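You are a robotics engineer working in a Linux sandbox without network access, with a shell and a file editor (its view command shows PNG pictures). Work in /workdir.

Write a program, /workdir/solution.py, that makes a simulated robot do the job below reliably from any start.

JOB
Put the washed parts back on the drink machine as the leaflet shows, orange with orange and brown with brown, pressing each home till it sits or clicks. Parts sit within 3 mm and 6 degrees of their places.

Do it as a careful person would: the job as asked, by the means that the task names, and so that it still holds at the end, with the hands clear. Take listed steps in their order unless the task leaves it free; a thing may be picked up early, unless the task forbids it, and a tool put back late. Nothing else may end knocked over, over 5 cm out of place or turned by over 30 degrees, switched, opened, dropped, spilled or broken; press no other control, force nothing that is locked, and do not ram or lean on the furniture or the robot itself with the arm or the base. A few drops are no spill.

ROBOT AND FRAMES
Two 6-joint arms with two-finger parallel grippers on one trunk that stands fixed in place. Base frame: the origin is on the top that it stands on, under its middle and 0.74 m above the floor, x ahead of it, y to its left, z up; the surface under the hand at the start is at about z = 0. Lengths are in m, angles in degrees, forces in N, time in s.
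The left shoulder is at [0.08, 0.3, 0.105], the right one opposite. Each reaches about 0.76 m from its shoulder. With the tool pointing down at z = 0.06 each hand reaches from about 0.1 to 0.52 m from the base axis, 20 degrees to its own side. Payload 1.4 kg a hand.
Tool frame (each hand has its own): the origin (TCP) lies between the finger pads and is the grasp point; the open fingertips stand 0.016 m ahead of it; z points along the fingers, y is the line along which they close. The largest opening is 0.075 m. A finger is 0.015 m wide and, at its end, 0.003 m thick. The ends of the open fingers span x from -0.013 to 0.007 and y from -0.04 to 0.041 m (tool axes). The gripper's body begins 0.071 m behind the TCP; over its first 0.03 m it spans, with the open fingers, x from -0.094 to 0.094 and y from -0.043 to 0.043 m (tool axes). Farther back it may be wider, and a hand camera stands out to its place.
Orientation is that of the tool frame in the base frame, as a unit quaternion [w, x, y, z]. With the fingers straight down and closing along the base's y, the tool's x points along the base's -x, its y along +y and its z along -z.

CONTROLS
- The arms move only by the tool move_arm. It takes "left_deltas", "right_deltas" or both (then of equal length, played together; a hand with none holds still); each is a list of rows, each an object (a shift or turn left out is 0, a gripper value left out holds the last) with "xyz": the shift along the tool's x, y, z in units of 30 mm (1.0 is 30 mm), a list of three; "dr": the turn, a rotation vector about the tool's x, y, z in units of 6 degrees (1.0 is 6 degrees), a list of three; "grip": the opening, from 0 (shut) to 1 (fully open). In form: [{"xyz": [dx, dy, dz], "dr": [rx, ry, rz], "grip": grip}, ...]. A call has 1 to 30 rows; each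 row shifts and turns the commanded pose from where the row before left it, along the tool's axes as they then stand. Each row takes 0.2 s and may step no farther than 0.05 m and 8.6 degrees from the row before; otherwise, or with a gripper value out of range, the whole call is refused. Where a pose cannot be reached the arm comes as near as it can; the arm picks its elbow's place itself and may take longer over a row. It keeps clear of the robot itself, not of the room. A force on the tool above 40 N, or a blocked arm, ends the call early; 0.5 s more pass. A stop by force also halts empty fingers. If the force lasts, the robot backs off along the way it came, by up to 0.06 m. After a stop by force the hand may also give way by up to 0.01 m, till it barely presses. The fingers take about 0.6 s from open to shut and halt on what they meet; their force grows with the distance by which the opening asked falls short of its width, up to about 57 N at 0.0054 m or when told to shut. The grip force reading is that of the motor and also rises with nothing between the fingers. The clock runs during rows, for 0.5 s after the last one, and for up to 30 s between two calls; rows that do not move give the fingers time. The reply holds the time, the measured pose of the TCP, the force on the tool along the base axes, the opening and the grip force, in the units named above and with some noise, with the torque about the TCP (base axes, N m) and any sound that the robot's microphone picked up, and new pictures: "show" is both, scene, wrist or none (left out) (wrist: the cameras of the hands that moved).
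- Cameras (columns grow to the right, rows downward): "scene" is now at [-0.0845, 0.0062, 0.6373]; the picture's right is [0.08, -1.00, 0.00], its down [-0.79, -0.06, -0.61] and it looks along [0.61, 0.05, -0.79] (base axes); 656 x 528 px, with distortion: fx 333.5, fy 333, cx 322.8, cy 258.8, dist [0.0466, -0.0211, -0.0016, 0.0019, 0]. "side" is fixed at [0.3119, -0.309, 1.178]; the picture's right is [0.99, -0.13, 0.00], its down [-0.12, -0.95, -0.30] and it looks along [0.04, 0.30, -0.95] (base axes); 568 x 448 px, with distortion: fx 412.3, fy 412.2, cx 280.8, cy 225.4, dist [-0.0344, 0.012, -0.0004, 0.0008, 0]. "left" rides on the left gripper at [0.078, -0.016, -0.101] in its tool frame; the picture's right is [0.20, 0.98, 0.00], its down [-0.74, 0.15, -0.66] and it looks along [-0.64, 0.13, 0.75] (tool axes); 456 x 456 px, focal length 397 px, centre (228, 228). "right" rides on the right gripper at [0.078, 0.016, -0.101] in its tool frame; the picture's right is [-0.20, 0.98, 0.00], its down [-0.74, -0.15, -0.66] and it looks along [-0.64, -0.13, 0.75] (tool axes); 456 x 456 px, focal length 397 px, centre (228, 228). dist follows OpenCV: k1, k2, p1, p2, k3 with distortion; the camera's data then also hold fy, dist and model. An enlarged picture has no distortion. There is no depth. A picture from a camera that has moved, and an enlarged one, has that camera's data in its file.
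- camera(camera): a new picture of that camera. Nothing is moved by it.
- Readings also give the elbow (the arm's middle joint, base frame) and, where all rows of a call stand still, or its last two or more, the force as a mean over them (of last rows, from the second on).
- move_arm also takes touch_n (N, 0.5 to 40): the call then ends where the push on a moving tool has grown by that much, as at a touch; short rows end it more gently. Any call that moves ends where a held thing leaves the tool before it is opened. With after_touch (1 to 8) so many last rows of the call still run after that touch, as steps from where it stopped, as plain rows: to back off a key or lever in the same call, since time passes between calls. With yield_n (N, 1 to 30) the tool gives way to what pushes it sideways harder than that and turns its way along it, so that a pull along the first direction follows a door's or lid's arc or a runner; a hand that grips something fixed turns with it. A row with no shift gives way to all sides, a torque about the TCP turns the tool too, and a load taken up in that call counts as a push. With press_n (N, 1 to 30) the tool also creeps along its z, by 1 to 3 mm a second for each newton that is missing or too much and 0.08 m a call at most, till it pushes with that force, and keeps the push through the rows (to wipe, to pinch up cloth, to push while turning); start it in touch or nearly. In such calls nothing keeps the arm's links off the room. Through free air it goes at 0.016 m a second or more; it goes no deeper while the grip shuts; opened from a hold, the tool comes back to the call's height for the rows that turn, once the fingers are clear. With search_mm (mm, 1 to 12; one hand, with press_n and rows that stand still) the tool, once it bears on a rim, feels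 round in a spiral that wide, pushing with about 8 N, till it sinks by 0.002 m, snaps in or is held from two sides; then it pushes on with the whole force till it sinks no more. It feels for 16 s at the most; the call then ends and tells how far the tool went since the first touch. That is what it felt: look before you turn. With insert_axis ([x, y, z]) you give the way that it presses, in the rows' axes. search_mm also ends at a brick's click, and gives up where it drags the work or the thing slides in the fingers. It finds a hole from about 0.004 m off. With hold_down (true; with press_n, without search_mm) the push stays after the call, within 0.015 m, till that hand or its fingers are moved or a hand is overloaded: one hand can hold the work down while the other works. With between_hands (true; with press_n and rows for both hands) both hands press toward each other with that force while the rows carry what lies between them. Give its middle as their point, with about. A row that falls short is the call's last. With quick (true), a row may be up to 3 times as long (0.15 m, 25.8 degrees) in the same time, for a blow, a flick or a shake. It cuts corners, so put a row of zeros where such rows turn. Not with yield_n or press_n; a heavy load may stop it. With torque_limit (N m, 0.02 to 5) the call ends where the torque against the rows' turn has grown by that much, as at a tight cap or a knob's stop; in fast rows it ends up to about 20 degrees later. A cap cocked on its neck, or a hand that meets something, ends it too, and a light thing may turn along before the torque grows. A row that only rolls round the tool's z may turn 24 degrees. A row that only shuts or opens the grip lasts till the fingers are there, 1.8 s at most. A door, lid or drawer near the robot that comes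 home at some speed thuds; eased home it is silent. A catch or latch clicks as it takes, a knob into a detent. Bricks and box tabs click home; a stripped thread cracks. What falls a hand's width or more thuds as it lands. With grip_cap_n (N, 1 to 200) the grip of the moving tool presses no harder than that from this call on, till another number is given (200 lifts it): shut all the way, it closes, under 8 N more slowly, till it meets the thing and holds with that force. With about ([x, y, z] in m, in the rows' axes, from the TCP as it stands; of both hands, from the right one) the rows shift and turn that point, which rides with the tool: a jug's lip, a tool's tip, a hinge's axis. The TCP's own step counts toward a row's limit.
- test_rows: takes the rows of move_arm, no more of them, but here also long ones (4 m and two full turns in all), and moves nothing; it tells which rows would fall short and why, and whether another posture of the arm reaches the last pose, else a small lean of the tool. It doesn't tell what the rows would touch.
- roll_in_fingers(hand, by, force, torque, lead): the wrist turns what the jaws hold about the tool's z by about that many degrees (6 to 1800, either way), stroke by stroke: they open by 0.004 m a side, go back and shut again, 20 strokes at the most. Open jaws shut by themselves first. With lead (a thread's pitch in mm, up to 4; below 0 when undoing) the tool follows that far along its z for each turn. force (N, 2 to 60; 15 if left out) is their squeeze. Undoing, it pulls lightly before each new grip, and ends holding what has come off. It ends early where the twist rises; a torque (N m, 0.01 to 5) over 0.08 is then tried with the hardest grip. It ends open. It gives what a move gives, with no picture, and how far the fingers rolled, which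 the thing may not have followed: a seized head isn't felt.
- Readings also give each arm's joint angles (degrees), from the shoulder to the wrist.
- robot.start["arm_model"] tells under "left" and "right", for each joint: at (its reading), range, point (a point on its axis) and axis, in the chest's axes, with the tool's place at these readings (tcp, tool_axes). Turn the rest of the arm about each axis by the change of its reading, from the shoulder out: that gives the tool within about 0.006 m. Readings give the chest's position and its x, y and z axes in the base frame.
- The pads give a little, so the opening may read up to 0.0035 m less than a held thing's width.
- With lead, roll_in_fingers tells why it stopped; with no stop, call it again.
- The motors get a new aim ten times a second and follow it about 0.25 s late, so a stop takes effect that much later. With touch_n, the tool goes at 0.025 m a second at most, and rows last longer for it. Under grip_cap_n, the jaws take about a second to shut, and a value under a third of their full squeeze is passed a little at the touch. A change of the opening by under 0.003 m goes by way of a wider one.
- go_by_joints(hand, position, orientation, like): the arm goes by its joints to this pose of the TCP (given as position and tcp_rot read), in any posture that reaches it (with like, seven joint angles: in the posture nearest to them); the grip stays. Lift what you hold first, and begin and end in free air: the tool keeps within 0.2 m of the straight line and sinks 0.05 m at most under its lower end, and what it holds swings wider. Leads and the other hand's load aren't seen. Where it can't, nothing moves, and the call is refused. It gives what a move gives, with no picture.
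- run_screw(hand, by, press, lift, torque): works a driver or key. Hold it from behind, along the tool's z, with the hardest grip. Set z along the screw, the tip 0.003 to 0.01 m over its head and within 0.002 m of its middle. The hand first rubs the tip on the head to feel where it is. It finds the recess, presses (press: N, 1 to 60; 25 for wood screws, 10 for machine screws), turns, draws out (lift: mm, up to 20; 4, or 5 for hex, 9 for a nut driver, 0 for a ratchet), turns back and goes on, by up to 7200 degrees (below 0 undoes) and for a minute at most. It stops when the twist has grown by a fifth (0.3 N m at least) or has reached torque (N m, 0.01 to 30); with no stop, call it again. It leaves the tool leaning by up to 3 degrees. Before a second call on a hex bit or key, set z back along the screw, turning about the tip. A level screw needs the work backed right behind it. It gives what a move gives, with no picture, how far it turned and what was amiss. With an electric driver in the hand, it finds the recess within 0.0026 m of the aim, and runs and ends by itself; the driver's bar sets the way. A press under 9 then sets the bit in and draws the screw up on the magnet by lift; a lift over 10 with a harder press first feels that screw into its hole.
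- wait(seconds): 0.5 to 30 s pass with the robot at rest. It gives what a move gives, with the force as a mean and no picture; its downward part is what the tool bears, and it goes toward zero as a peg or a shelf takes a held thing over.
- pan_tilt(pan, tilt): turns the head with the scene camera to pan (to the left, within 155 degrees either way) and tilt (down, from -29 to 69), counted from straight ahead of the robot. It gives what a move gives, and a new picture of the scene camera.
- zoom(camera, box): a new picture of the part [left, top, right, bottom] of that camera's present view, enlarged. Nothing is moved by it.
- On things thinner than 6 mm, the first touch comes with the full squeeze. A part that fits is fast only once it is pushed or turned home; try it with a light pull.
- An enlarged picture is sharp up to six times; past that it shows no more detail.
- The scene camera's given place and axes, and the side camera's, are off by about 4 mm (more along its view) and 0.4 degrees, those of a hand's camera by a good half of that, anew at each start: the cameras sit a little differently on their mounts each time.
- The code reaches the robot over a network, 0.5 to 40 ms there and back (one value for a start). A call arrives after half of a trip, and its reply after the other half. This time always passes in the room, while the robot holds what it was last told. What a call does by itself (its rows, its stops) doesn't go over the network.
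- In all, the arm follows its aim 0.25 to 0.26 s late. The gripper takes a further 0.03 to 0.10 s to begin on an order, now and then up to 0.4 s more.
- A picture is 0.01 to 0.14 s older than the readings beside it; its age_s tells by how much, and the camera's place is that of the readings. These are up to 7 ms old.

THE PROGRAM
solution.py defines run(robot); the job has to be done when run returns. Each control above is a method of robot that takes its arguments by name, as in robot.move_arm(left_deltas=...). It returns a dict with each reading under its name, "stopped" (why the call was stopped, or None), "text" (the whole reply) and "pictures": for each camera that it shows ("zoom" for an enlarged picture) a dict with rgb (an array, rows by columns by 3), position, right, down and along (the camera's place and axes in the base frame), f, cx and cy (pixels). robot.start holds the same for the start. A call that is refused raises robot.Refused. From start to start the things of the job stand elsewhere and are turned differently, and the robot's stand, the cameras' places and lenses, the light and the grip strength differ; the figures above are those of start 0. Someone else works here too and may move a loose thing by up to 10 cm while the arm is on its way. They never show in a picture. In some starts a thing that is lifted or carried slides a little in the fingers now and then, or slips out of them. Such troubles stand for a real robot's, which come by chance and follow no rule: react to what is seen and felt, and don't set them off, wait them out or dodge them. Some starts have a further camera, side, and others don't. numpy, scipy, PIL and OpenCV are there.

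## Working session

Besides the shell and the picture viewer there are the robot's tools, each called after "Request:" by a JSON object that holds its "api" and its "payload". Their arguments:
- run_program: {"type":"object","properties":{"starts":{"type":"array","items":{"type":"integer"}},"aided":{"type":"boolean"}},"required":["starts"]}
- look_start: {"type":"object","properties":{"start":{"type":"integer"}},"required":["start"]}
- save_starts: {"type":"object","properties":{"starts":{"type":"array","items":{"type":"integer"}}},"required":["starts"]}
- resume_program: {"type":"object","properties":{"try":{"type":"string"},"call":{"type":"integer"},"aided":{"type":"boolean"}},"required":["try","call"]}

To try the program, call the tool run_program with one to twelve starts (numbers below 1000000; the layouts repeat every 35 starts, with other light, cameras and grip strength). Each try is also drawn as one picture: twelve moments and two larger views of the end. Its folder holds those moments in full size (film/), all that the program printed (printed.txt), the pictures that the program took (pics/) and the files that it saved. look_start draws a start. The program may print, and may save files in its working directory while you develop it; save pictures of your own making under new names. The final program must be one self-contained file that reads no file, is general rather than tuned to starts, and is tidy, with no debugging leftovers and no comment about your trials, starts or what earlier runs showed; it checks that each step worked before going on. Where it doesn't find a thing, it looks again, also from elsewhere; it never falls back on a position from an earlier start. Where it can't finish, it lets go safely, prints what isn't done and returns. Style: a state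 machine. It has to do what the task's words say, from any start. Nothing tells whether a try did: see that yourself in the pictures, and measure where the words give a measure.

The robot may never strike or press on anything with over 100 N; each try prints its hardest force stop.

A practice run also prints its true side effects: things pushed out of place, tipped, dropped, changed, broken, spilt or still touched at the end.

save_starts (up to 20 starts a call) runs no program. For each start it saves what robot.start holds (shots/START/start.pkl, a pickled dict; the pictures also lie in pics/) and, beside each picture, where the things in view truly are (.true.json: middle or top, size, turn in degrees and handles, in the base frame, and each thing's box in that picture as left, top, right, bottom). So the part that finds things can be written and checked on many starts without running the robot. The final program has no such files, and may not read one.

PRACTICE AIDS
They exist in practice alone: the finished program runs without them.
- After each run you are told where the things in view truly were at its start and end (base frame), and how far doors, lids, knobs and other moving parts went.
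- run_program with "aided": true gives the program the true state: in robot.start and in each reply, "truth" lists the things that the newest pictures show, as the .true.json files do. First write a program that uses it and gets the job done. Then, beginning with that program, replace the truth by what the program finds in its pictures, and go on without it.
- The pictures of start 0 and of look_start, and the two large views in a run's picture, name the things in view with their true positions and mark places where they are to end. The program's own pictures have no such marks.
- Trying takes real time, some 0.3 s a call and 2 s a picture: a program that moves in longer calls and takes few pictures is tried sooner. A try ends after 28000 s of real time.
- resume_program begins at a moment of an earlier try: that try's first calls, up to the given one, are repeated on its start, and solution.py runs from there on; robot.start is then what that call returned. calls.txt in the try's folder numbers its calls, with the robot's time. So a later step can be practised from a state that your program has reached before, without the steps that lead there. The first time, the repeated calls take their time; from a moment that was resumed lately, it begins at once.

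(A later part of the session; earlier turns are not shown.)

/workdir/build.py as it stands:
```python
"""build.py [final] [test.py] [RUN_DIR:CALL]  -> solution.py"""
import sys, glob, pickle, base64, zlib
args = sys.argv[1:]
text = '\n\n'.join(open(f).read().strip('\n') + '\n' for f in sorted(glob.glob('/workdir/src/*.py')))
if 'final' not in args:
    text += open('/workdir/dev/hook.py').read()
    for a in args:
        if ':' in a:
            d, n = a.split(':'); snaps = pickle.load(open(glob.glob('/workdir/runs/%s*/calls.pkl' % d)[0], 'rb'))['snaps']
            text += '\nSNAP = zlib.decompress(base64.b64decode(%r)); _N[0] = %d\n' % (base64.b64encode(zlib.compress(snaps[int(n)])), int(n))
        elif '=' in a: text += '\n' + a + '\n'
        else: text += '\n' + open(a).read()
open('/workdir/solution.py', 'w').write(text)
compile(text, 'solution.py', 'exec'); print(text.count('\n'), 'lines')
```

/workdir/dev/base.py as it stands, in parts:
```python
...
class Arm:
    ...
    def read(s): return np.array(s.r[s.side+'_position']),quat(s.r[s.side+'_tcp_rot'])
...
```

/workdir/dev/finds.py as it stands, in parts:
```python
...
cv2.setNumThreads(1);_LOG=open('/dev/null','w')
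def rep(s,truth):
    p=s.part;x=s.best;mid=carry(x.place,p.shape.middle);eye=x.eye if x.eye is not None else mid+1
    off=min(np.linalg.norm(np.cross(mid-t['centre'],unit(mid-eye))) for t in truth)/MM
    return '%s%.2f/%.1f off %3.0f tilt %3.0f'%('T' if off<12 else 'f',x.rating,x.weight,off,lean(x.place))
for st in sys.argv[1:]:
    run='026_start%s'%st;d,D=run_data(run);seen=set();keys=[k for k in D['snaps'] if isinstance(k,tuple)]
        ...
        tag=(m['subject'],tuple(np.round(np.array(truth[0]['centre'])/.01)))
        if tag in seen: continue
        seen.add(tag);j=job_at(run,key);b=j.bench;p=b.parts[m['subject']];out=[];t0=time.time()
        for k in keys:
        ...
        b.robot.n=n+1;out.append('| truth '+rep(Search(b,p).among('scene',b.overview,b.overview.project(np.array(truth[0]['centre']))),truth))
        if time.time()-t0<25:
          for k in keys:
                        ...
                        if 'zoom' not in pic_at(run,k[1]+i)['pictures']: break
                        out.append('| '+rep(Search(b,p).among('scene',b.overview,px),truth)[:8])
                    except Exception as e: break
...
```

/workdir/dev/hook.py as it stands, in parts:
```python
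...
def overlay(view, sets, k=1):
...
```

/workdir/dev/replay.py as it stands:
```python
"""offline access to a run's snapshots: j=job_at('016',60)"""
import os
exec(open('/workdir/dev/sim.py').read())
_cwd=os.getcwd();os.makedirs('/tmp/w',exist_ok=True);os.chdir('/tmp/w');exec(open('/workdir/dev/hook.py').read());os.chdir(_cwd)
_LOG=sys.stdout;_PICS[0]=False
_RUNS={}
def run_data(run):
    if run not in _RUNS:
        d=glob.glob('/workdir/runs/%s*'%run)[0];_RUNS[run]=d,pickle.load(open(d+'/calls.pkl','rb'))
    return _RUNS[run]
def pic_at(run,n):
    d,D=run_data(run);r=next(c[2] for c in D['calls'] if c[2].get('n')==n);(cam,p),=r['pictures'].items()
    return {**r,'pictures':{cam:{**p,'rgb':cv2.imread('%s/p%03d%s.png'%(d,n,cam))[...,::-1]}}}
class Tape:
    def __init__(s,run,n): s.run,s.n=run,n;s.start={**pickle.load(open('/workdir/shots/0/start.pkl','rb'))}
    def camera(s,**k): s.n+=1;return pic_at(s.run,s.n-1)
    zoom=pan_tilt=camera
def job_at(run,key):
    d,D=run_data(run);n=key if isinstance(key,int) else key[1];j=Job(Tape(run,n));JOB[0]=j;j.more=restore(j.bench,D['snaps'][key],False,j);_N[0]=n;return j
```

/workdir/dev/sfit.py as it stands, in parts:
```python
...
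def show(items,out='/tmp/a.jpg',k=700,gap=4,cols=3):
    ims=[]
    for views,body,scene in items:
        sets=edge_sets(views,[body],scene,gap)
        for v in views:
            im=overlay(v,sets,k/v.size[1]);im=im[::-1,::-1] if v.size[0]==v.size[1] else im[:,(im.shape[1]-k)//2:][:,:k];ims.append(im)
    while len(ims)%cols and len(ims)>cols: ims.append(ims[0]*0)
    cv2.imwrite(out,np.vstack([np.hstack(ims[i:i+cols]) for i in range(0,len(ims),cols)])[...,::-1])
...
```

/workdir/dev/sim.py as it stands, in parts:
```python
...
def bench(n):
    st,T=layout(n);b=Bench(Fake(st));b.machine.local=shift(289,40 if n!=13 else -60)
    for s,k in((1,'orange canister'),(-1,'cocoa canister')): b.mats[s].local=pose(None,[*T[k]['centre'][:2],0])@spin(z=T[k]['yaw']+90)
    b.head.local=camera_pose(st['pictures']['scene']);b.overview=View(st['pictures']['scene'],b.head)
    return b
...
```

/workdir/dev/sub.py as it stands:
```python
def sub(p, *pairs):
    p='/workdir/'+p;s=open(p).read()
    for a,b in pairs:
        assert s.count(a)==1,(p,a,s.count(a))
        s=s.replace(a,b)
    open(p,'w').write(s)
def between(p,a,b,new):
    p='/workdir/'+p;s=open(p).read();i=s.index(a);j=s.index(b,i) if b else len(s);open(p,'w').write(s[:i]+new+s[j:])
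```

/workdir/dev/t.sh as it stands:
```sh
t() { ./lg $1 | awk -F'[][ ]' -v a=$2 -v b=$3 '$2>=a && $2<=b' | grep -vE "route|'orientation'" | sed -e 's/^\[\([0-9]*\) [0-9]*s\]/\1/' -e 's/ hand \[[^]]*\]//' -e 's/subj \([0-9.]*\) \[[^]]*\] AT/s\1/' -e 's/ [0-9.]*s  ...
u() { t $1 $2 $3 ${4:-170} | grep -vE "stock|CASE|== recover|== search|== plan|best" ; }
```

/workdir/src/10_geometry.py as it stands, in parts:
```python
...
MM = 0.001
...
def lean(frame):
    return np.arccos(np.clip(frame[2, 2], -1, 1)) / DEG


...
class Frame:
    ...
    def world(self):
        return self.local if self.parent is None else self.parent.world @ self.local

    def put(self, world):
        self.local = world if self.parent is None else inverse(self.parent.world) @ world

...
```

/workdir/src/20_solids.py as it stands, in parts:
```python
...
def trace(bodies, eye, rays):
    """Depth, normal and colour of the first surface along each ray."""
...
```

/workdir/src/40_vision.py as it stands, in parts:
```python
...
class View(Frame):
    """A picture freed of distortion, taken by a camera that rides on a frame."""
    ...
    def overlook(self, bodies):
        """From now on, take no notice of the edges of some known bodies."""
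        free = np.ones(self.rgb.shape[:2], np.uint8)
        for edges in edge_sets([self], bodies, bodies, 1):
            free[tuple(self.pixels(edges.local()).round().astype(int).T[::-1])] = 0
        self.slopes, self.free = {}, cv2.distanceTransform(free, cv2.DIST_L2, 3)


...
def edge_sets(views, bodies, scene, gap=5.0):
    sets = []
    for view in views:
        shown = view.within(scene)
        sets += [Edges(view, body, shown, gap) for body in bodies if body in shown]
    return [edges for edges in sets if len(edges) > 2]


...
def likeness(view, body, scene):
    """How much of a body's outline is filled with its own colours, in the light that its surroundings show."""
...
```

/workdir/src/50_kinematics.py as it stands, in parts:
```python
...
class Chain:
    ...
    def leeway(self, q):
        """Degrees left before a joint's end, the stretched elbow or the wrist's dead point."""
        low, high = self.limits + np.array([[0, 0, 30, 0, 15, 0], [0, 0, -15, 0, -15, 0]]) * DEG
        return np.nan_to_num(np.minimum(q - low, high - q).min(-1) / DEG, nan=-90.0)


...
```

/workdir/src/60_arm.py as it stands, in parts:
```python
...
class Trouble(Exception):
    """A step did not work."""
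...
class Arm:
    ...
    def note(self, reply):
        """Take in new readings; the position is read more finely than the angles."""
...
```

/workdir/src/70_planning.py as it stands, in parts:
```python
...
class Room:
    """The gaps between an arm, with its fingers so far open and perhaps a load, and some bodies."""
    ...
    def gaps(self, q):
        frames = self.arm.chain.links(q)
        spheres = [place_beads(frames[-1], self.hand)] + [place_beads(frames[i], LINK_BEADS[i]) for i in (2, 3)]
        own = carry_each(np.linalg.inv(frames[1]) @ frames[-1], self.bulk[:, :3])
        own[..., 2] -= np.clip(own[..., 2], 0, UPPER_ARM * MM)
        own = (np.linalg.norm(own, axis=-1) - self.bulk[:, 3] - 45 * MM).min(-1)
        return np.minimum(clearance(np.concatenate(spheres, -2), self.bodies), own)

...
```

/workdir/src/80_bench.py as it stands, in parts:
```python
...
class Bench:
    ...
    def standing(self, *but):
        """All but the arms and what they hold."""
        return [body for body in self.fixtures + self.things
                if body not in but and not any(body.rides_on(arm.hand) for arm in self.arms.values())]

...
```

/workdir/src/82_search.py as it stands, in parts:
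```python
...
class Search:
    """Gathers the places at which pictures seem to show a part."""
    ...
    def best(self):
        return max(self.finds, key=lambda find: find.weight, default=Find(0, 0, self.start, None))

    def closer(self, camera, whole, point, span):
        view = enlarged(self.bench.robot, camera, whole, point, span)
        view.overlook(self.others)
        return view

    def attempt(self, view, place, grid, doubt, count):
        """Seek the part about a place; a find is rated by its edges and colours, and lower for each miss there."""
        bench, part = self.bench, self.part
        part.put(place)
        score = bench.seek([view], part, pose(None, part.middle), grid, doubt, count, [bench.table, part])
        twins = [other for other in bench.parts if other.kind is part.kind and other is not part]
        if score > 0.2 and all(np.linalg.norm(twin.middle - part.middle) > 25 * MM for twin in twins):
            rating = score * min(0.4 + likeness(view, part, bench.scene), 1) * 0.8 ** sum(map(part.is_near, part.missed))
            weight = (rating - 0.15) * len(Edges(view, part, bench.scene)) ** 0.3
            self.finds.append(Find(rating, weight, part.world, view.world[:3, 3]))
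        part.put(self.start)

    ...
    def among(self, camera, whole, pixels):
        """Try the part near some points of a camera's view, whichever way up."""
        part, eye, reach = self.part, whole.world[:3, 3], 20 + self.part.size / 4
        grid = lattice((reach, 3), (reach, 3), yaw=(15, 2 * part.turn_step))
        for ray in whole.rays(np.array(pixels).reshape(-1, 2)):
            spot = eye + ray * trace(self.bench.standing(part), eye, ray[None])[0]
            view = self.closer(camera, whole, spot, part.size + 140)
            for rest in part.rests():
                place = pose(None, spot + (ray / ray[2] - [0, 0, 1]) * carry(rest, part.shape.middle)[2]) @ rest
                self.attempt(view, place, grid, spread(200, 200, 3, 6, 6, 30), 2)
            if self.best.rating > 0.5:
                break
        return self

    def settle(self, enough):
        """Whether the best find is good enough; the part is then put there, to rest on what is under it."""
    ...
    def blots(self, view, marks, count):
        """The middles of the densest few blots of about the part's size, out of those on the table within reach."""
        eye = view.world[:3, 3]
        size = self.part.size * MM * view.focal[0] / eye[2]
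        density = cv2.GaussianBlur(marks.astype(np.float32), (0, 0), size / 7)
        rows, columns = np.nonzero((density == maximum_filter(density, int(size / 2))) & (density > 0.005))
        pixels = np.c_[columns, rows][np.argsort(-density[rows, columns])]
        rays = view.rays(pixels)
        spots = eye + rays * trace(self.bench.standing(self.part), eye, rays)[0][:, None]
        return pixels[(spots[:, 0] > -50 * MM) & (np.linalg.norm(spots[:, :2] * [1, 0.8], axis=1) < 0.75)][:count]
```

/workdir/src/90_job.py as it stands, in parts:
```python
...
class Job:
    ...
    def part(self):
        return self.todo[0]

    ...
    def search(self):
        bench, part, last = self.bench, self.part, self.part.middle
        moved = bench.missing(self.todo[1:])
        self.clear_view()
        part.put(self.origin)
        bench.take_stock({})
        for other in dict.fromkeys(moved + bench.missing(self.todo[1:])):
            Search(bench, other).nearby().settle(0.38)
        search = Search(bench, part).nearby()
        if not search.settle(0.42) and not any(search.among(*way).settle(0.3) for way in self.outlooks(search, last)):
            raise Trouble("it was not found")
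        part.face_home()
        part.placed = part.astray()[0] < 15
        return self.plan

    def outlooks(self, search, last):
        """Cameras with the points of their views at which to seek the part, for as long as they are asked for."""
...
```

```bash
cd /workdir; cat > /tmp/e.py <<'E'
exec(open('/workdir/dev/sub.py').read())
sub('src/82_search.py',
 ('''    def closer(self''','''    def spots(self, view, pixels):
        """Where the lines of sight through some pixels meet the table or what stands on it."""
        eye, rays = view.world[:3, 3], view.rays(np.reshape(pixels, (-1, 2)))
        return eye + rays * trace([body for body in self.others if not body.berth], eye, rays)[0][:, None]

    def closer(self'''),
 ('''        part, eye, reach = self.part, whole.world[:3, 3], 20 + self.part.size / 4
''','''        part, reach = self.part, 20 + self.part.size / 4
'''),
 ('''        for ray in whole.rays(np.array(pixels).reshape(-1, 2)):
            spot = eye + ray * trace(self.bench.standing(part), eye, ray[None])[0]
            view = self.closer(camera, whole, spot, part.size + 140)
''','''        for spot in self.spots(whole, pixels):
            view, ray = self.closer(camera, whole, spot, part.size + 140), spot - whole.world[:3, 3]
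'''),
 ('''        eye = view.world[:3, 3]
        size = self.part.size * MM * view.focal[0] / eye[2]
''','''        size = self.part.size * MM * view.focal[0] / view.world[2, 3]
'''),
 ('''        rays = view.rays(pixels)
        spots = eye + rays * trace(self.bench.standing(self.part), eye, rays)[0][:, None]
''','''        spots = self.spots(view, pixels)
'''),
 ("** 0.3\n","** 0.4\n"))
sub('dev/finds.py',("out.append('| '+rep(Search(b,p).among('scene',b.overview,px),truth)[:8])","S=Search(b,p);v=View(pic_at(run,k[1]+i)['pictures']['zoom'],b.head)\n                        if v.focal[0]>2.2*b.overview.focal[0]*400/(p.size+140)*1.3: continue\n                        out.append('| '+rep(S.among('scene',b.overview,px),truth)[:10]);show(S,st,k[1]+i)"),
 ("for st in sys","def show(S,st,n):\n    if S.best.rating>.36:\n        b=S.bench;v=View(pic_at(run,n)['pictures']['zoom'],b.head);v.overlook(S.others);S.part.put(S.best.place);im=overlay(v,edge_sets([v],[S.part],b.scene,3));S.part.put(S.start);cv2.imwrite('/tmp/w/F%s_%d_%s_%.2f.png'%(st,n,S.part.name,S.best.rating),im[...,::-1])\nfor st in sys"),
 ("if time.time()-t0<25:","if time.time()-t0<20:"),("        if tag in seen: continue\n","        if tag in seen or (truth[0].get('tilt')==0 and n not in(59,568,852,1552,35)): continue\n"))
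E
python3 /tmp/e.py; rm -f /tmp/w/F*; (timeout 570 python3 dev/finds.py 13 15 18 > /tmp/f1.txt 2>&1 &); timeout 570 python3 dev/finds.py 0 16 19 17 > /tmp/f2.txt 2>&1; cat /tmp/f1.txt /tmp/f2.txt; ls /tmp/w/F*
```

```text
13 35 pan tilt 0 near T0.67/6.0 off   2 tilt   0 | truth T0.79/6.4 off   3 tilt 179 16s
13 59 pan tilt 0 near f0.00/0.0 off 267 tilt   1 | truth T0.67/6.9 off   3 tilt   2 21s
13 171 left nozzle tilt 106 near f0.00/0.0 off 176 tilt   0 | truth T0.21/0.4 off   6 tilt  73 | f0.15/-0.0 | f0.12/-0.1 | f0.09/-0.2 | f0.12/-0.2 5s
13 568 right funnel tilt 0 near f0.16/0.1 off 168 tilt  52 | truth T0.48/3.2 off   3 tilt   0 | f0.25/0.8  | f0.45/1.1  | f0.47/1.1  15s
13 852 right auger tilt 0 near f0.15/-0.0 off 448 tilt   0 | truth T0.66/3.6 off   1 tilt   1 | f0.28/0.9  | f0.36/0.8  | f0.42/1.5  37s
13 959 right auger tilt 126 | truth T0.46/2.4 off   7 tilt   0 | f0.29/1.0  | f0.35/0.8  | f0.45/1.7  36s
13 1058 right auger tilt 62 | truth T0.61/3.5 off   4 tilt   2 | f0.28/0.9  | f0.36/0.8  | f0.27/0.7  38s
13 1116 left chute tilt 70 near T0.42/1.8 off  10 tilt   0 | truth T0.60/3.4 off   6 tilt  91 12s
13 1472 left lid tilt 12 near T0.49/2.9 off   4 tilt   0 | truth T0.60/4.4 off   4 tilt  11 17s
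13 1552 right lid tilt 0 near f0.00/0.0 off 300 tilt   0 | truth f0.23/0.8 off  51 tilt 149 | f0.19/0.4  | f0.21/0.4  | f0.10/-0.3 39s
13 1860 panel tilt 90 near f0.29/1.1 off  25 tilt  24 | truth T0.73/5.0 off   3 tilt  94 26s
15 209 left nozzle tilt 69 near T0.21/0.4 off   3 tilt   0 | truth T0.48/2.0 off   6 tilt  69 | f0.00/0.0  | f0.09/-0.4 | T0.42/1.7  5s
15 279 left nozzle tilt 70 | truth T0.60/3.2 off   5 tilt  71 | T0.40/0.9  | T0.00/0.0  | f0.09/-0.4 5s
18 35 pan tilt 0 near T0.57/5.0 off   1 tilt   0 | truth T0.66/5.8 off   1 tilt   1 16s
18 633 left auger tilt 129 near f0.18/0.2 off  53 tilt   0 | truth T0.60/3.3 off   1 tilt   2 9s
18 658 left auger tilt 103 near T0.50/2.2 off   4 tilt   0 | truth T0.58/3.2 off   3 tilt   3 9s
15 739 left auger tilt 0 near f0.20/0.2 off 460 tilt   5 | truth T0.44/1.2 off   6 tilt   2 | f0.00/0. | f0.00/0. | f0.39/0. | T0.48/1. 21s
15 819 right auger tilt 0 near T0.59/1.7 off   6 tilt   0 | truth T0.59/1.8 off   6 tilt   1 8s
15 1070 right lid tilt 0 near f0.45/1.5 off 380 tilt   0 | truth f0.26/0.6 off  48 tilt 179 8s
17 35 pan tilt 0 near T0.65/3.0 off   5 tilt   0 | truth T0.82/3.8 off   6 tilt 179 19s
17 257 left funnel tilt 50 near T0.29/0.6 off  11 tilt   0 | truth T0.75/3.2 off   4 tilt  50 | T0.75/3. 8s
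17 317 right funnel tilt 50 near T0.25/0.4 off   3 tilt   0 | truth T0.73/2.8 off   4 tilt  49 | f0.44/1. | T0.75/2. 13s
17 446 left canister tilt 0 near T0.75/3.9 off   5 tilt   0 | truth T0.78/4.3 off   5 tilt   0 66s
17 532 left auger tilt 77 near f0.34/0.6 off  68 tilt   0 | truth T0.60/1.8 off   5 tilt   3 | f0.00/0. | f0.00/0. | f0.00/0. | f0.34/0. 55s
17 614 right auger tilt 170 near f0.19/0.1 off 319 tilt   0 | truth T0.45/1.4 off   3 tilt   1 | f0.00/0. | f0.00/0. | f0.32/0. | f0.28/0. 63s
17 839 right chute tilt 0 near T0.74/2.4 off   4 tilt   0 | truth T0.80/3.1 off   4 tilt   0 11s
0 186 left nozzle tilt 70 near f0.10/-0.2 off 227 tilt   0 | truth T0.56/2.9 off   1 tilt  70 | T0.40/1.7  3s
0 733 right canister tilt 47 near f0.00/0.0 off  90 tilt   0 | truth f0.35/1.2 off  46 tilt  93 46s
0 1095 panel tilt 5 near T0.23/0.3 off   4 tilt   0 | truth f0.34/0.9 off 196 tilt  90 11s
16 35 pan tilt 0 near T0.60/4.7 off   3 tilt   0 | truth T0.78/5.6 off   4 tilt 178 25s
16 241 right nozzle tilt 70 near T0.25/0.6 off   9 tilt   0 | truth T0.55/2.7 off   4 tilt  71 | T0.54/2.6  | f0.00/0.0  5s
16 272 right nozzle tilt 70 near f0.09/-0.2 off 167 tilt  70 | truth T0.60/2.9 off   4 tilt  70 | T0.56/2.7  4s
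16 833 right chute tilt 90 near T0.46/2.2 off   2 tilt   0 | truth T0.84/5.7 off   2 tilt  89 12s
16 1356 panel tilt 100 near f0.47/2.1 off 180 tilt   0 | truth T0.59/3.7 off   1 tilt  91 30s
16 1405 panel tilt 90 | truth T0.85/5.9 off   2 tilt  91 29s
19 113 grille tilt 13 near f0.00/0.0 off 113 tilt   0 | truth T0.45/4.3 off   3 tilt   6 38s
19 240 left nozzle tilt 61 near f0.00/0.0 off 127 tilt   0 | truth T0.25/0.6 off  10 tilt   4 | f0.16/0.0  5s
19 286 left nozzle tilt 70 near T0.52/2.0 off   5 tilt  70 | truth T0.60/3.3 off   5 tilt  71 3s
19 448 right funnel tilt 91 near f0.00/0.0 off 128 tilt   0 | truth T0.50/2.4 off   5 tilt  93 | f0.46/1.4  | f0.42/0.9  14s
17 35 pan tilt 0 near T0.65/5.4 off   5 tilt   0 | truth T0.82/6.8 off   6 tilt 179 26s
17 257 left funnel tilt 50 near T0.29/1.0 off  11 tilt   0 | truth T0.75/5.6 off   4 tilt  50 4s
17 317 right funnel tilt 50 near T0.25/0.7 off   3 tilt   0 | truth T0.73/4.7 off   4 tilt  49 4s
17 532 left auger tilt 77 near f0.34/0.9 off  68 tilt   0 | truth T0.60/3.0 off   5 tilt   3 | f0.34/1.2  16s
17 614 right auger tilt 170 near f0.19/0.2 off 319 tilt   0 | truth T0.45/2.3 off   3 tilt   1 | f0.32/1.1  13s
17 1020 panel tilt 87 near f0.24/0.7 off 131 tilt   0 | truth T0.70/4.0 off   4 tilt  81 16s
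/tmp/w/F0_191_nozzle_0.40.png
/tmp/w/F13_573_funnel_0.45.png
/tmp/w/F13_574_funnel_0.47.png
/tmp/w/F13_859_auger_0.42.png
/tmp/w/F13_965_auger_0.45.png
/tmp/w/F15_215_nozzle_0.42.png
/tmp/w/F15_282_nozzle_0.40.png
/tmp/w/F16_245_nozzle_0.54.png
/tmp/w/F16_279_nozzle_0.56.png
/tmp/w/F19_452_funnel_0.46.png
/tmp/w/F19_454_funnel_0.42.png
```

```bash
cd /workdir; pkill -f dev/finds.py; cat > /tmp/e.py <<'E'
exec(open('/workdir/dev/sub.py').read())
sub('src/82_search.py',
 ('''    def spots(self''','''    def sure(self, rating):
        return self.best.rating > rating and self.best.weight > 2.2

    def spots(self'''),
 ("            if self.best.rating > 0.5:\n                break\n        return self\n","            if self.sure(0.55):\n                break\n"),
 ('''            rating = score * min(0.4 + likeness(view, part, bench.scene), 1) * 0.8 ** sum(map(part.is_near, part.missed))
''','''            against = sum(map(part.is_near, part.missed)) + 2 * (lean(part.world) > 165)
            rating = score * min(0.4 + likeness(view, part, bench.scene), 1) * 0.84 ** against
'''),
 ("a find is rated by its edges and colours, and lower for each miss there.","a find is rated by its edges and colours, less where it is unlikely."))
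sub('src/90_job.py',('''        if not search.settle(0.42) and not any(search.among(*way).settle(0.3) for way in self.outlooks(search, last)):
            raise Trouble("it was not found")
''','''        for outlook in () if search.sure(0.55) else self.outlooks(search, last):
            search.among(*outlook)
            if search.sure(0.44):
                break
        if not search.settle(0.2):
            raise Trouble("it was not found")
'''))
s=open('/workdir/dev/finds.py').read().replace("def rep(s,truth):","_am=Search.among\nSearch.among=lambda s,*a:(_am(s,*a),s)[1]\ndef rep(s,truth):");open('/workdir/dev/finds.py','w').write(s)
E
python3 /tmp/e.py; python3 build.py; grep -a "TROUBLE" runs/026_start*/log.txt | grep -a -i "refused" | cut -c1-260 | sed 's/runs.026_//' | head -40
```

```text
2593 lines
```

```bash
cd /workdir; grep -a "TROUBLE" runs/026_start*/log.txt | sed 's/runs.026_start//; s/.log.txt//' | grep -a -v "slipped\|not where\|not found\|no grip" | cut -c1-250 | head -90
```

```text
0:[512 1198s] TROUBLE Trouble('it does not go in') ['enter']
0:[556 1313s] TROUBLE Trouble('it does not go in') ['enter']
0:[598 1412s] TROUBLE Trouble('it does not go in') ['enter']
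0:[622 1471s] TROUBLE Trouble('it does not go all the way in') ['press']
0:[637 1518s] TROUBLE Trouble('it does not go all the way in') ['press']
0:[652 1572s] TROUBLE Trouble('it does not go all the way in') ['press']
0:[667 1623s] TROUBLE Trouble('it does not go all the way in') ['press']
0:[749 2377s] TROUBLE Trouble('the fingers did not close on it') ['pick']
0:[765 2420s] TROUBLE Trouble('the fingers did not close on it') ['pick']
0:[829 4184s] TROUBLE Trouble('no free way was found') ['pick', 'go', 'route', 'route']
0:[913 5951s] TROUBLE Trouble('no free way was found') ['pick', 'go', 'route', 'route']
0:[1085 6459s] TROUBLE Trouble('the fingers did not close on it') ['pick']
13:[48 109s] TROUBLE Trouble('stopped in row 29 (left hand): the held thing left the tool; the commanded pose is now the measured one') ['carry', 'go', 'travel', 'send', 'call', 'call']
13:[842 2466s] TROUBLE Trouble('the fingers did not close on it') ['pick']
13:[867 2563s] TROUBLE Trouble('the fingers did not close on it') ['pick']
13:[916 2806s] TROUBLE Trouble('the fingers did not close on it') ['pick']
13:[1047 3217s] TROUBLE Trouble('the fingers did not close on it') ['pick']
13:[1695 5846s] TROUBLE Trouble('the pose is out of reach') ['pick', 'go', 'travel', 'send', 'call', 'call']
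13:[1843 6566s] TROUBLE Trouble('the fingers did not close on it') ['pick']
13:[1850 6628s] TROUBLE Trouble('stopped in row 24 (right hand): the held thing left the tool; the commanded pose is now the measured one') ['set_down', 'go', 'travel', 'send', 'call', 'call']
13:[1948 7406s] TROUBLE Trouble('stopped in row 1 (right hand): the force on the tool passed its limit at 40 N (the readings are from after the stop); the commanded pose is now the measured one') ['pick', 'grip', 'call', 'call']
14:[113 288s] TROUBLE Trouble('it does not go all the way in') ['press']
14:[512 1320s] TROUBLE Trouble('it does not sit in its place') ['check']
14:[544 1388s] TROUBLE Trouble('it does not sit in its place') ['check']
14:[578 1470s] TROUBLE Trouble('it does not sit in its place') ['check']
14:[612 1569s] TROUBLE Trouble('it does not sit in its place') ['check']
14:[644 1666s] TROUBLE Trouble('it does not sit in its place') ['check']
14:[747 2050s] TROUBLE Trouble('the fingers did not close on it') ['pick']
14:[790 2244s] TROUBLE Trouble('the pose is out of reach') ['pick', 'travel', 'send', 'call', 'call']
15:[82 208s] TROUBLE Trouble('the fingers did not close on it') ['pick']
15:[225 622s] TROUBLE Trouble('the fingers did not close on it') ['pick']
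15:[268 741s] TROUBLE Trouble('the pose is out of reach') ['pick', 'travel', 'send', 'call', 'call']
15:[848 2083s] TROUBLE Trouble('the pose is out of reach') ['carry', 'post_watcher', 'post', 'go', 'travel', 'send', 'call', 'call']
15:[852 2095s] TROUBLE Trouble('the pose is out of reach') ['carry', 'post_watcher', 'post', 'go', 'travel', 'send', 'call', 'call']
15:[856 2107s] TROUBLE Trouble('the pose is out of reach') ['carry', 'post_watcher', 'post', 'go', 'travel', 'send', 'call', 'call']
15:[860 2118s] TROUBLE Trouble('the pose is out of reach') ['carry', 'post_watcher', 'post', 'go', 'travel', 'send', 'call', 'call']
15:[864 2129s] TROUBLE Trouble('the pose is out of reach') ['carry', 'post_watcher', 'post', 'go', 'travel', 'send', 'call', 'call']
15:[868 2143s] TROUBLE Trouble('the pose is out of reach') ['carry', 'post_watcher', 'post', 'go', 'travel', 'send', 'call', 'call']
16:[152 374s] TROUBLE Trouble('it does not go all the way in') ['press']
16:[262 642s] TROUBLE Trouble('stopped in row 8 (left hand): the held thing left the tool; the commanded pose is now the measured one') ['set_down', 'go', 'travel', 'send', 'call', 'call']
16:[362 892s] TROUBLE Trouble('stopped in row 2 (right hand): the held thing left the tool; the commanded pose is now the measured one') ['pick', 'grip', 'call', 'call']
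16:[400 980s] TROUBLE Trouble('the fingers did not close on it') ['pick']
16:[704 1831s] TROUBLE Trouble('it lies badly in the hand') ['carry', 'regrasp']
16:[706 1861s] TROUBLE Trouble('it lies badly in the hand') ['carry', 'regrasp']
16:[708 1891s] TROUBLE Trouble('it lies badly in the hand') ['carry', 'regrasp']
16:[710 1918s] TROUBLE Trouble('it lies badly in the hand') ['carry', 'regrasp']
16:[712 1946s] TROUBLE Trouble('it lies badly in the hand') ['carry', 'regrasp']
16:[714 1972s] TROUBLE Trouble('it lies badly in the hand') ['carry', 'regrasp']
16:[909 2713s] TROUBLE Trouble('it does not go in') ['enter']
16:[965 2975s] TROUBLE Trouble('it does not go in') ['enter']
16:[1024 3215s] TROUBLE Trouble('it does not go in') ['enter']
16:[1104 3528s] TROUBLE Trouble('it does not go in') ['enter']
16:[1171 3796s] TROUBLE Trouble('it does not go in') ['enter']
16:[1222 3993s] TROUBLE Trouble('it does not go in') ['enter']
16:[1395 4439s] TROUBLE Trouble('the fingers did not close on it') ['pick']
17:[629 1571s] TROUBLE Trouble('the pose is out of reach') ['pick', 'travel', 'send', 'call', 'call']
17:[646 1616s] TROUBLE Trouble('the pose is out of reach') ['pick', 'travel', 'send', 'call', 'call']
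17:[730 1953s] TROUBLE Trouble('it does not sit in its place') ['check']
17:[763 2075s] TROUBLE Trouble('it does not sit in its place') ['check']
18:[129 335s] TROUBLE Trouble('it does not go all the way in') ['press']
18:[623 1628s] TROUBLE Trouble('it does not sit in its place') ['check']
18:[647 1706s] TROUBLE Trouble('the pose is out of reach') ['pick', 'go', 'travel', 'send', 'call', 'call']
18:[724 1989s] TROUBLE Trouble('it does not sit in its place') ['check']
18:[749 2085s] TROUBLE Trouble('the fingers did not close on it') ['pick']
18:[816 2297s] TROUBLE Trouble('the fingers did not close on it') ['pick']
18:[840 2365s] TROUBLE Trouble('the fingers did not close on it') ['pick']
18:[968 2843s] TROUBLE Trouble('it does not go in') ['enter']
18:[1084 3420s] TROUBLE Trouble('it does not go in') ['enter']
19:[380 2025s] TROUBLE Trouble('it does not go all the way in') ['press']
19:[762 3511s] TROUBLE Trouble('it does not sit in its place') ['check']
19:[795 3608s] TROUBLE Trouble('it does not sit in its place') ['check']
19:[891 3939s] TROUBLE Trouble('it does not sit in its place') ['check']
19:[925 4040s] TROUBLE Trouble('it does not sit in its place') ['check']
19:[957 4120s] TROUBLE Trouble('it does not sit in its place') ['check']
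19:[1219 4860s] TROUBLE Trouble('it does not go all the way in') ['press']
19:[1234 4940s] TROUBLE Trouble('it does not go all the way in') ['press']
```

```bash
cd /workdir; cat > /tmp/d.py <<'E'
exec(open('/workdir/dev/replay.py').read())
import re
for st,ns in ((13,[1695]),(14,[790]),(15,[268,848]),(17,[629,646]),(18,[647])):
    run='026_start%d'%st;d,D=run_data(run)
    for n in ns:
        name,kw,r=next(c for c in D['calls'] if c[2].get('n')==n);h='left' if 'left_deltas' in kw else 'right'
        known = ('time', 'left_', 'right_', 'chest', 'head', 'left joints', 'right joints')
        print(st,n,h,len(kw[h+'_deltas']),[l for l in r['text'].split('\n') if l and not l.startswith(known)],r[h+'_position'],r[h+'_joint angles'])
        k=max(k for k in D['snaps'] if isinstance(k,int) and k<n);j=job_at(run,k);b=j.bench
        for a in b.arms.values():
            a.note(r)
        a=b.arms[1 if h=='left' else -1];o=b.arms[-a.side]
        R=Room(a,o.bodies,a.width);R2=Room(a,[b.fixtures[2]],a.width);R3=Room(a,[],a.width)
        print('   gap other %.0f trunk %.0f own %.0f leeway %.1f'%(R.gaps(a.q[None])[0]/MM+22,R2.gaps(a.q[None])[0]/MM,R3.gaps(a.q[None])[0]/MM,R.leeway(a.q)), (a.eye.world[:3,3]/MM).round())
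E
python3 /tmp/d.py; cat src/50_kinematics.py | sed -n 85,129p
```

```text
13 1695 left 20 ["left hand out of reach, approached as far as the arm can: row 17 (row 17: the arm would meet the robot's body; short by 0.017 m and 4.0 degrees)"] [0.2247, -0.2158, 0.0799] [86.9, 34.9, 0.0, 108.8, -26.6, 127.8, -92.0]
   gap other 37 trunk 9 own 36 leeway 26.0 [201. -90. 126.]
14 790 left 8 ["left hand out of reach, approached as far as the arm can: row 3 (row 3: the arm would meet the robot's body; short by 0.007 m and 0.0 degrees)"] [0.2208, 0.438, 0.0637] [-67.3, -28.9, 0.0, 147.0, 41.0, 43.9, -54.2]
   gap other 58 trunk 36 own 36 leeway 12.4 [ 76. 435.  68.]
15 268 left 9 ["left hand out of reach, approached as far as the arm can: row 6 (row 6: the arm would meet the robot's body; short by 0.007 m and 0.0 degrees)"] [0.1293, 0.0778, 0.0311] [90.3, 7.3, 0.0, 123.1, 57.2, 102.8, -51.8]
   gap other 58 trunk 16 own 36 leeway 30.6 [172. 128. 144.]
15 848 left 30 ['left hand out of reach, approached as far as the arm can: row 22 (row 22: the arm would meet the other arm; short by 0.007 m and 2.0 degrees)'] [0.1924, 0.1469, 0.3547] [54.8, -36.8, 0.0, 88.9, 68.7, 94.3, -9.8]
   gap other -7 trunk 36 own 36 leeway 19.4 [120. 246. 328.]
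17 629 right 8 ["right hand out of reach, approached as far as the arm can: row 4 (row 4: the arm would meet the robot's body; short by 0.009 m and 1.0 degrees)"] [0.1174, -0.0608, 0.0432] [83.5, 10.2, 0.0, 113.5, 73.4, 85.9, -106.1]
   gap other 58 trunk 15 own 36 leeway 11.9 [208. -32. 134.]
17 646 right 8 ["right hand out of reach, approached as far as the arm can: row 4 (row 4: the arm would meet the robot's body; short by 0.012 m and 1.0 degrees)"] [0.117, -0.0609, 0.0447] [83.7, 10.4, 0.0, 112.9, 74.2, 86.0, -106.3]
   gap other 58 trunk 14 own 36 leeway 11.7 [207. -31. 135.]
18 647 right 5 ["right hand out of reach, approached as far as the arm can: row 2 (row 2: the arm would meet the robot's body; short by 0.005 m and 0.0 degrees)"] [0.1796, 0.1907, 0.0334] [81.0, 35.5, 0.0, 82.4, 37.9, 118.1, 71.0]
   gap other 17 trunk 33 own 36 leeway 44.9 [ 44. 191.  74.]
                        ((6, 6, 7), (0, 0.3, 2.7), 5), ((6, 6, 7), (3, 7, 25), 6), ((-3, -12, -30), (3, 7, 25), 4)):
        path = np.c_[x, y, (16, -13, -57), np.zeros(3)]
        rows += [beads(path[0], path[1], count), beads(path[1], path[2], count + 1)[1:]]
    rows += [beads((-82, y, -65, 7), (1, y, -65, 7), 7) for y in (6, 19)]
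    return (np.vstack(rows) + [0, opening / 2, 0, 0]) * [1, s, 1, 1]


def hand_beads(mount, opening):
    camera = (*carry(mount, [0, 0, -11 * MM]) / MM, 19)
    palm = [(-82, -32), (-82, 32), (-4, 32), (-4, -32)]
    return np.vstack([*(finger_beads(s, opening) for s in SIDES),
                      *(beads((*a, -84, 13), (*b, -84, 13), 6)[1:] for a, b in zip(palm, palm[1:] + palm[:1])),
                      beads((-44, 0, -110, 30), (-44, 0, -180, 30), 4), beads((-80, 0, -108, 20), camera, 2),
                      beads((-15, 0, -128, 7), (*camera[:3], 7), 9)])


LINK_BEADS = {1: beads((0, 0, 0, 45), (0, 0, UPPER_ARM, 42), 8),
              2: np.vstack([beads((-45, 0, 40, 42), (-FOREARM_DROP, 0, FOREARM, 40), 7)]),
              3: np.vstack([beads((-55, 0, 0, 40), (-55, 0, WRIST, 42), 3)])}


def place_beads(frames, spheres):
    centres = carry_each(frames, spheres[:, :3])
    return np.concatenate([centres, np.broadcast_to(spheres[:, 3:], (*centres.shape[:-1], 1))], -1)


def clearance(spheres, bodies, enough=36 * MM):
    """The least gap (m) between each set of spheres and the bodies, up to what is enough."""
    flat = spheres.reshape(-1, 4)
    gaps = np.full(len(flat), enough)
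    reach = flat[:, 3:] + enough + max((body.berth for body in bodies), default=0)
    low, high = (flat[:, :3] - reach).min(0, initial=FAR), (flat[:, :3] + reach).max(0, initial=-FAR)
    for body in bodies:
        place, shape = body.world, body.shape
        if (abs(carry(place, shape.middle) - (low + high) / 2)
                > (abs(place[:3, :3]) @ (shape.high - shape.low) + high - low) / 2).any():
            continue
        local = carry(inverse(place), flat[:, :3])
        radii = flat[:, 3] + body.berth
        near = np.flatnonzero(np.maximum(shape.low - local, local - shape.high).max(1) - radii < gaps)
        if len(near):
            gaps[near] = np.minimum(gaps[near], shape.distance(local[near]) - radii[near])
    return gaps.reshape(spheres.shape[:-1]).min(-1)
```

```bash
cd /workdir; . dev/t.sh; u 026_start16 688 722 230 | head -40; echo; u 026_start13 1815 1852 200 | head -50
```

```text
694 == check left auger
697 l+ 0.71 s0.63 [0.1 0 0 0 0 0 ] T [-1 -1 0] -90,0 ERR [1.3 0.6 0.5] 
697 == pick right auger grasp right 10.8 [-70 -6 10 9 150 40] 14.8 False False
699 r 0.66 subj 0.51 [-1.3 -0.2 -0.1 0 0 0.7] T [73 -162 -172] -94,0 ERR [-3.7 43 -8.7] 
702 r 0.54 subj 0.10 [0.1 0 0.2 0.1 0.1 -0.2] T [73 -161 -172] -94,0 ERR [-4.1 41.4 -8.5] 
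702 == lift right auger
704 shifted right auger True 0.12 [0.4 -5 7.5 -0.3 4.4 2.2] NOW [431 -129 32] up [-0.15 -0.52 0.84] T [64 -160 -162] -93,3 ERR [-2.8 41.7 -0.6]
704 r 0.33 subj 0.36 [0.4 -5.1 7.1 -0.5 4.6 2.4] T [64 -160 -162] -93,3 ERR [-4.1 41 0.3] GONE [panel] 
704 == carry right auger
704 TROUBLE (it lies badly in the hand) [carry, regrasp]
706 r 0.31 subj 0.39 [0 -0.1 0 0 0 -0.1] T [64 -160 -162] -93,3 ERR [-4.4 41.4 0.2] GONE [panel] 
706 == carry right auger
706 TROUBLE (it lies badly in the hand) [carry, regrasp]
708 r 0.32 subj 0.37 [0 -0.1 0 0 0 -0.1] T [64 -160 -162] -93,3 ERR [-4.1 41.4 0.5] GONE [panel] 
708 == carry right auger
708 TROUBLE (it lies badly in the hand) [carry, regrasp]
710 r 0.3 subj 0.37 [0 -0.1 -0.1 0 0.1 -0.1] T [64 -160 -162] -93,3 ERR [-4.9 42.3 0.5] 
710 == carry right auger
710 TROUBLE (it lies badly in the hand) [carry, regrasp]
712 r 0.34 subj 0.37 [0 -0.1 -0.1 0 0.1 -0.1] T [64 -160 -162] -93,3 ERR [-6.3 41.7 -0.5] 
712 == carry right auger
712 TROUBLE (it lies badly in the hand) [carry, regrasp]
714 r 0.34 subj 0.37 [0 -0.1 -0.1 0 0.1 -0.1] T [64 -160 -162] -93,3 ERR [-6.9 41.7 -0.3] 
714 == carry right auger
714 TROUBLE (it lies badly in the hand) [carry, regrasp]
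715 == put_back right auger
717 TROUBLE (it slipped out of the fingers) [put_back, put_back, go, travel, send, call, call]
718 == put_back right auger
721 SKIPPED [right auger]
721 == pick left chute grasp left 2.7 [-14 0 42 0 135 0] 40.8 False False

1823 search_all right lid True 0.22 [16.8 17.9 25.7 -2.2 -18.6 177.8] NOW [321 -238 18] up [-0.03 0.57 -0.82] T [-1 100 1] -90,0 ERR [-66.2 -228.8 -239.6] [[388.0, 370.
1823 TROUBLE (no grip reaches it) [plan, grasp]
1824 == put_back right lid
1824 SKIPPED [right lid]
1824 == pick panel grasp right 9.8 [81 0 57 0 170 0] 5 [175 -123 113 25 2 -62] True
1827 r 0.6 subj 0.77 [-0.2 -0.1 -0.2 0 0 0.1] T [121 -175 -117] 8,3 ERR [1.7 -2.5 -0.8] 
1830 r 0.6 subj 0.50 [1.8 -0.4 -2.4 -0.8 0.1 0.2] T [121 -175 -117] 8,1 ERR [3.4 -2.5 -3.2] 
1830 == lift panel
1832 r 0.57 subj 0.87 [-0.1 2.2 0.3 1.7 0.2 0.1] T [121 -175 -86] 8,1 ERR [2.7 -1 -1.8] 
1832 == set_down panel
1836 r 0.58 s0.80 [63.8 -74.8 2.8 15.2 18.1 27.5] T [-81 -72 4] -60,24 ERR [1.1 -1.6 -3.7] GONE [
1839 r 0.6 s0.78 [64 -74.6 -11 15.1 18.4 26.8] T [-81 -73 -10] -61,24 ERR [1.3 -0.9 -3.5] GONE [right trap
1839 == pick panel grasp left 5.2 [-83 0 53 0 120 0] 5 False False
1841 shifted panel True 0.22 [2.8 -4.2 1.8 0.5 0.1 1.1] NOW [168 -137 140] up [-0.23 0.32 0.92] T [-82 -78 -15] -60,22 ERR [1.1 0.3 1.6]
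1841 l 0.63 s0.60 [67.8 -76.1 -11 14.9 17.9 28.8] T [-82 -78 -15] -60,22 ERR [1.1 0.4 1.6] GONE 
1843 TROUBLE (the fingers did not close on it) [pick]
1847 r 0.58 subj 0.08 [-0.5 0.9 0.5 -0.3 -0.1 -0.2] T [-82 -76 -14] -60,22 ERR [56.1 -191.3 -150.4] GONE [right trap, right auger] 
1847 == carry panel
1847 == set_down panel
1850  r 27 t 3553.9 F [-0.3, -1.9, -4.8] w 0.3/41 heard: pop, pop, pop, pop stopped in row 24 (right hand): the held thing left the tool; the commanded pose is now the measured one
1850 TROUBLE (stopped in row 24 (right hand): the held thing left the tool; the commanded pose is now the measured one) [set_down, go, travel, send, call, call]
```

```bash
cd /workdir; grep -n "taken" old/src_ctx10a/80_bench.py; grep -a "^\[184[0-5] " runs/026_start13/log.txt | cut -c1-220; . dev/t.sh; u 026_start13 1930 1952 200 | grep -v "best\|search\|CASE\|stock" | head -30; grep -a -c "True$" runs/026_start14/log.txt; grep -a "== pick panel" runs/02[456]_*/log.txt | cut -c1-200
```

```text
100:            priors[subject] = (subject.taken, seen_from(inverse(PAD) @ subject.local, slack))
122:                subject.taken = subject.local
129:                subject.taken = subject.local
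[1840 6559s]    . l 29  t 3523.1 F [-0.1, 1.4, 0.7] w 15.4/0
[1841 6560s]   shifted panel True 0.22 [ 2.8 -4.2  1.8  0.5  0.1  1.1] NOW [ 168. -137.  140.] up [-0.23  0.32  0.92] 0.1s TRUE off [-82. -78. -15.] yaw -60.0 tilt 22 ERR [1.1 0.3 1.6]
[1841 6560s]   look l 0.63 hand [-0.2  0.3  0.  -0.2 -0.2 -0.1] subj 0.60 [ 2.5 -2.8  1.6 -0.6 -0.1  2. ] AT [ 67.8 -76.1 -11.   14.9  17.9  28.8] 1.3s TRUE off [-82. -78. -15.] yaw -60.0 tilt 22 ERR [1.1 0.4 1.6] GONE [
[1842 6564s]    . l 4  t 3525.3 F [0.6, 3.8, 0.3] w 15.4/0
[1843 6566s]    . l 2  t 3526.4 F [0.4, 1.5, -0.3] w 0.1/39
[1843 6566s] TROUBLE Trouble('the fingers did not close on it') ['pick']
[1844 6568s] == recover panel
[1845 6570s]    . l 0 {'hand': 'left', 'position': [0.1450999795434622, -0.0670999458064252, 0.18239997915138992], 'orientation': [0.37859349678260334, 0.5277691270882526, 0.7541280354537033, -0.09704441678511336], 'like
1944 == pick panel grasp right 10.9 [6 4 27 85 -35 -35] 54.8 [139 -87 216 38 -66 -115] True
1946 shifted panel True 0.08 [-4 -0.2 10.2 6.2 7.1 -2 ] NOW [617 -181 47] up [-0.03 0.99 -0.11] T [-116 -4 -132] 144,90 ERR [483.9 -117.6 25.8]
1946 r 0.19 subj 0.17 [-4 -1.3 13.2 7.5 9.2 -4.3] T [-116 -4 -132] 144,90 ERR [484.1 -116.6 25.3] 
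1948  r 2 t 4005.0 F [0.5, 0.1, -0.7] w 34.2/0 stops so far: 1, the hardest at 40 N stopped in row 1 (right hand): the force on the tool passed its limit at 40 N (the readings are from after t
1948 TROUBLE (stopped in row 1 (right hand): the force on the tool passed its limit at 40 N (the readings are from after the stop); the commanded pose is now the measured one) [pick
1949 == put_back panel
1949 SKIPPED [panel]
1949 == finish 
1951  l 4 t 4008.3 F [-0.2, 0.3, 0.4] w 0.1/39 stops so far: 1, the hardest at 40 N
0
runs/024_start10/log.txt:[1434 4778s] == pick panel grasp left 4.1 [ 53.   0.  55.   0. 130.   0.] False
runs/024_start11/log.txt:[1264 4625s] == pick panel grasp left 3.9 [-92.   0.  55.   0. 130.   0.] False
runs/024_start12/log.txt:[1306 4715s] == pick panel grasp left 5.2 [-92.   0.  55.   0. 130.   0.] False
runs/024_start5/log.txt:[1473 5414s] == pick panel grasp left 4.0 [-92.   0.  55.   0. 130.   0.] False
runs/024_start6/log.txt:[793 2516s] == pick panel grasp left 3.9 [-82.   0.  55.   0. 130.   0.] False
runs/024_start7/log.txt:[1420 5354s] == pick panel grasp left 3.9 [-92.   0.  55.   0. 130.   0.] False
runs/024_start8/log.txt:[1229 4525s] == pick panel grasp left 3.9 [-92.   0.  55.   0. 130.   0.] False
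runs/024_start9/log.txt:[1405 5339s] == pick panel grasp left 4.5 [-92.   0.  55.   0. 130.   0.] False
runs/026_start0/log.txt:[1080 6443s] == pick panel grasp left 3.6 [-82.   0.  55.   0. 130.   0.] 5 False False
runs/026_start13/log.txt:[1824 6484s] == pick panel grasp right 9.8 [ 81.   0.  57.   0. 170.   0.] 5 [ 175. -123.  113.   25.    2.  -62.] True
runs/026_start13/log.txt:[1839 6538s] == pick panel grasp left 5.2 [-83.   0.  53.   0. 120.   0.] 5 False False
runs/026_start13/log.txt:[1868 6780s] == pick panel grasp right 12.0 [  6.   4.  27.  85. -35. -35.] 54.8 [ 122.  -80.  202.   30.  -51. -123.] True
runs/026_start13/log.txt:[1887 6926s] == pick panel grasp right 11.3 [  9.   6.  27.  85. -35. -35.] 54.8 [ 155.  -19.  259.   39.  -49. -117.] True
runs/026_start13/log.txt:[1907 7089s] == pick panel grasp right 10.0 [ 12.   9.  27.  85. -35. -35.] 54.8 [226.   3. 242.  70. -55. -90.] True
runs/026_start13/log.txt:[1925 7234s] == pick panel grasp right 10.4 [  9.   6.  27.  85. -35. -35.] 54.8 [ 186.  -48.  228.   39.  -52. -108.] True
runs/026_start13/log.txt:[1944 7378s] == pick panel grasp right 10.9 [  6.   4.  27.  85. -35. -35.] 54.8 [ 139.  -87.  216.   38.  -66. -115.] True
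runs/026_start14/log.txt:[1040 3267s] == pick panel grasp left 6.2 [-92.   0.  55.   0. 130.   0.] 5 False False
runs/026_start15/log.txt:[1111 3084s] == pick panel grasp left 3.7 [-82.   0.  55.   0. 130.   0.] 5 False False
runs/026_start16/log.txt:[1335 4289s] == pick panel grasp left 4.6 [-92.   0.  55.   0. 130.   0.] 5 False False
runs/026_start16/log.txt:[1358 4335s] == pick panel grasp left 5.8 [-92.   0.  55.   0. 130.   0.] 5 False False
runs/026_start16/log.txt:[1374 4368s] == pick panel grasp left 5.5 [-83.   0.  53.   0. 120.   0.] 5 False False
runs/026_start16/log.txt:[1391 4424s] == pick panel grasp right 26.5 [ -32.   15.   27.    0. -127.  127.] 54.8 [ 84. -39.   3.  85.  36.  36.] False
runs/026_start17/log.txt:[999 3022s] == pick panel grasp left 4.2 [-92.   0.  55.   0. 130.   0.] 5 False False
runs/026_start17/log.txt:[1022 3083s] == pick panel grasp left 4.5 [-92.   0.  55.   0. 130.   0.] 5 False False
runs/026_start17/log.txt:[1038 3123s] == pick panel grasp left 4.7 [-93.   0.  53.   0. 120.   0.] 5 False False
runs/026_start17/log.txt:[1054 3196s] == pick panel grasp right 11.6 [-2. 15. 27. 89. 12. 12.] 54.8 [ 177.   40.  182.  106.  -50. -117.] True
runs/026_start17/log.txt:[1067 3254s] == pick panel grasp left 4.5 [-92.   0.  56.   0. 140.   0.] 5 False False
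runs/026_start18/log.txt:[1353 4396s] == pick panel grasp left 4.6 [-92.   0.  55.   0. 130.   0.] 5 False False
runs/026_start19/log.txt:[1183 4726s] == pick panel grasp left 4.0 [-92.   0.  55.   0. 130.   0.] 5 False False
```

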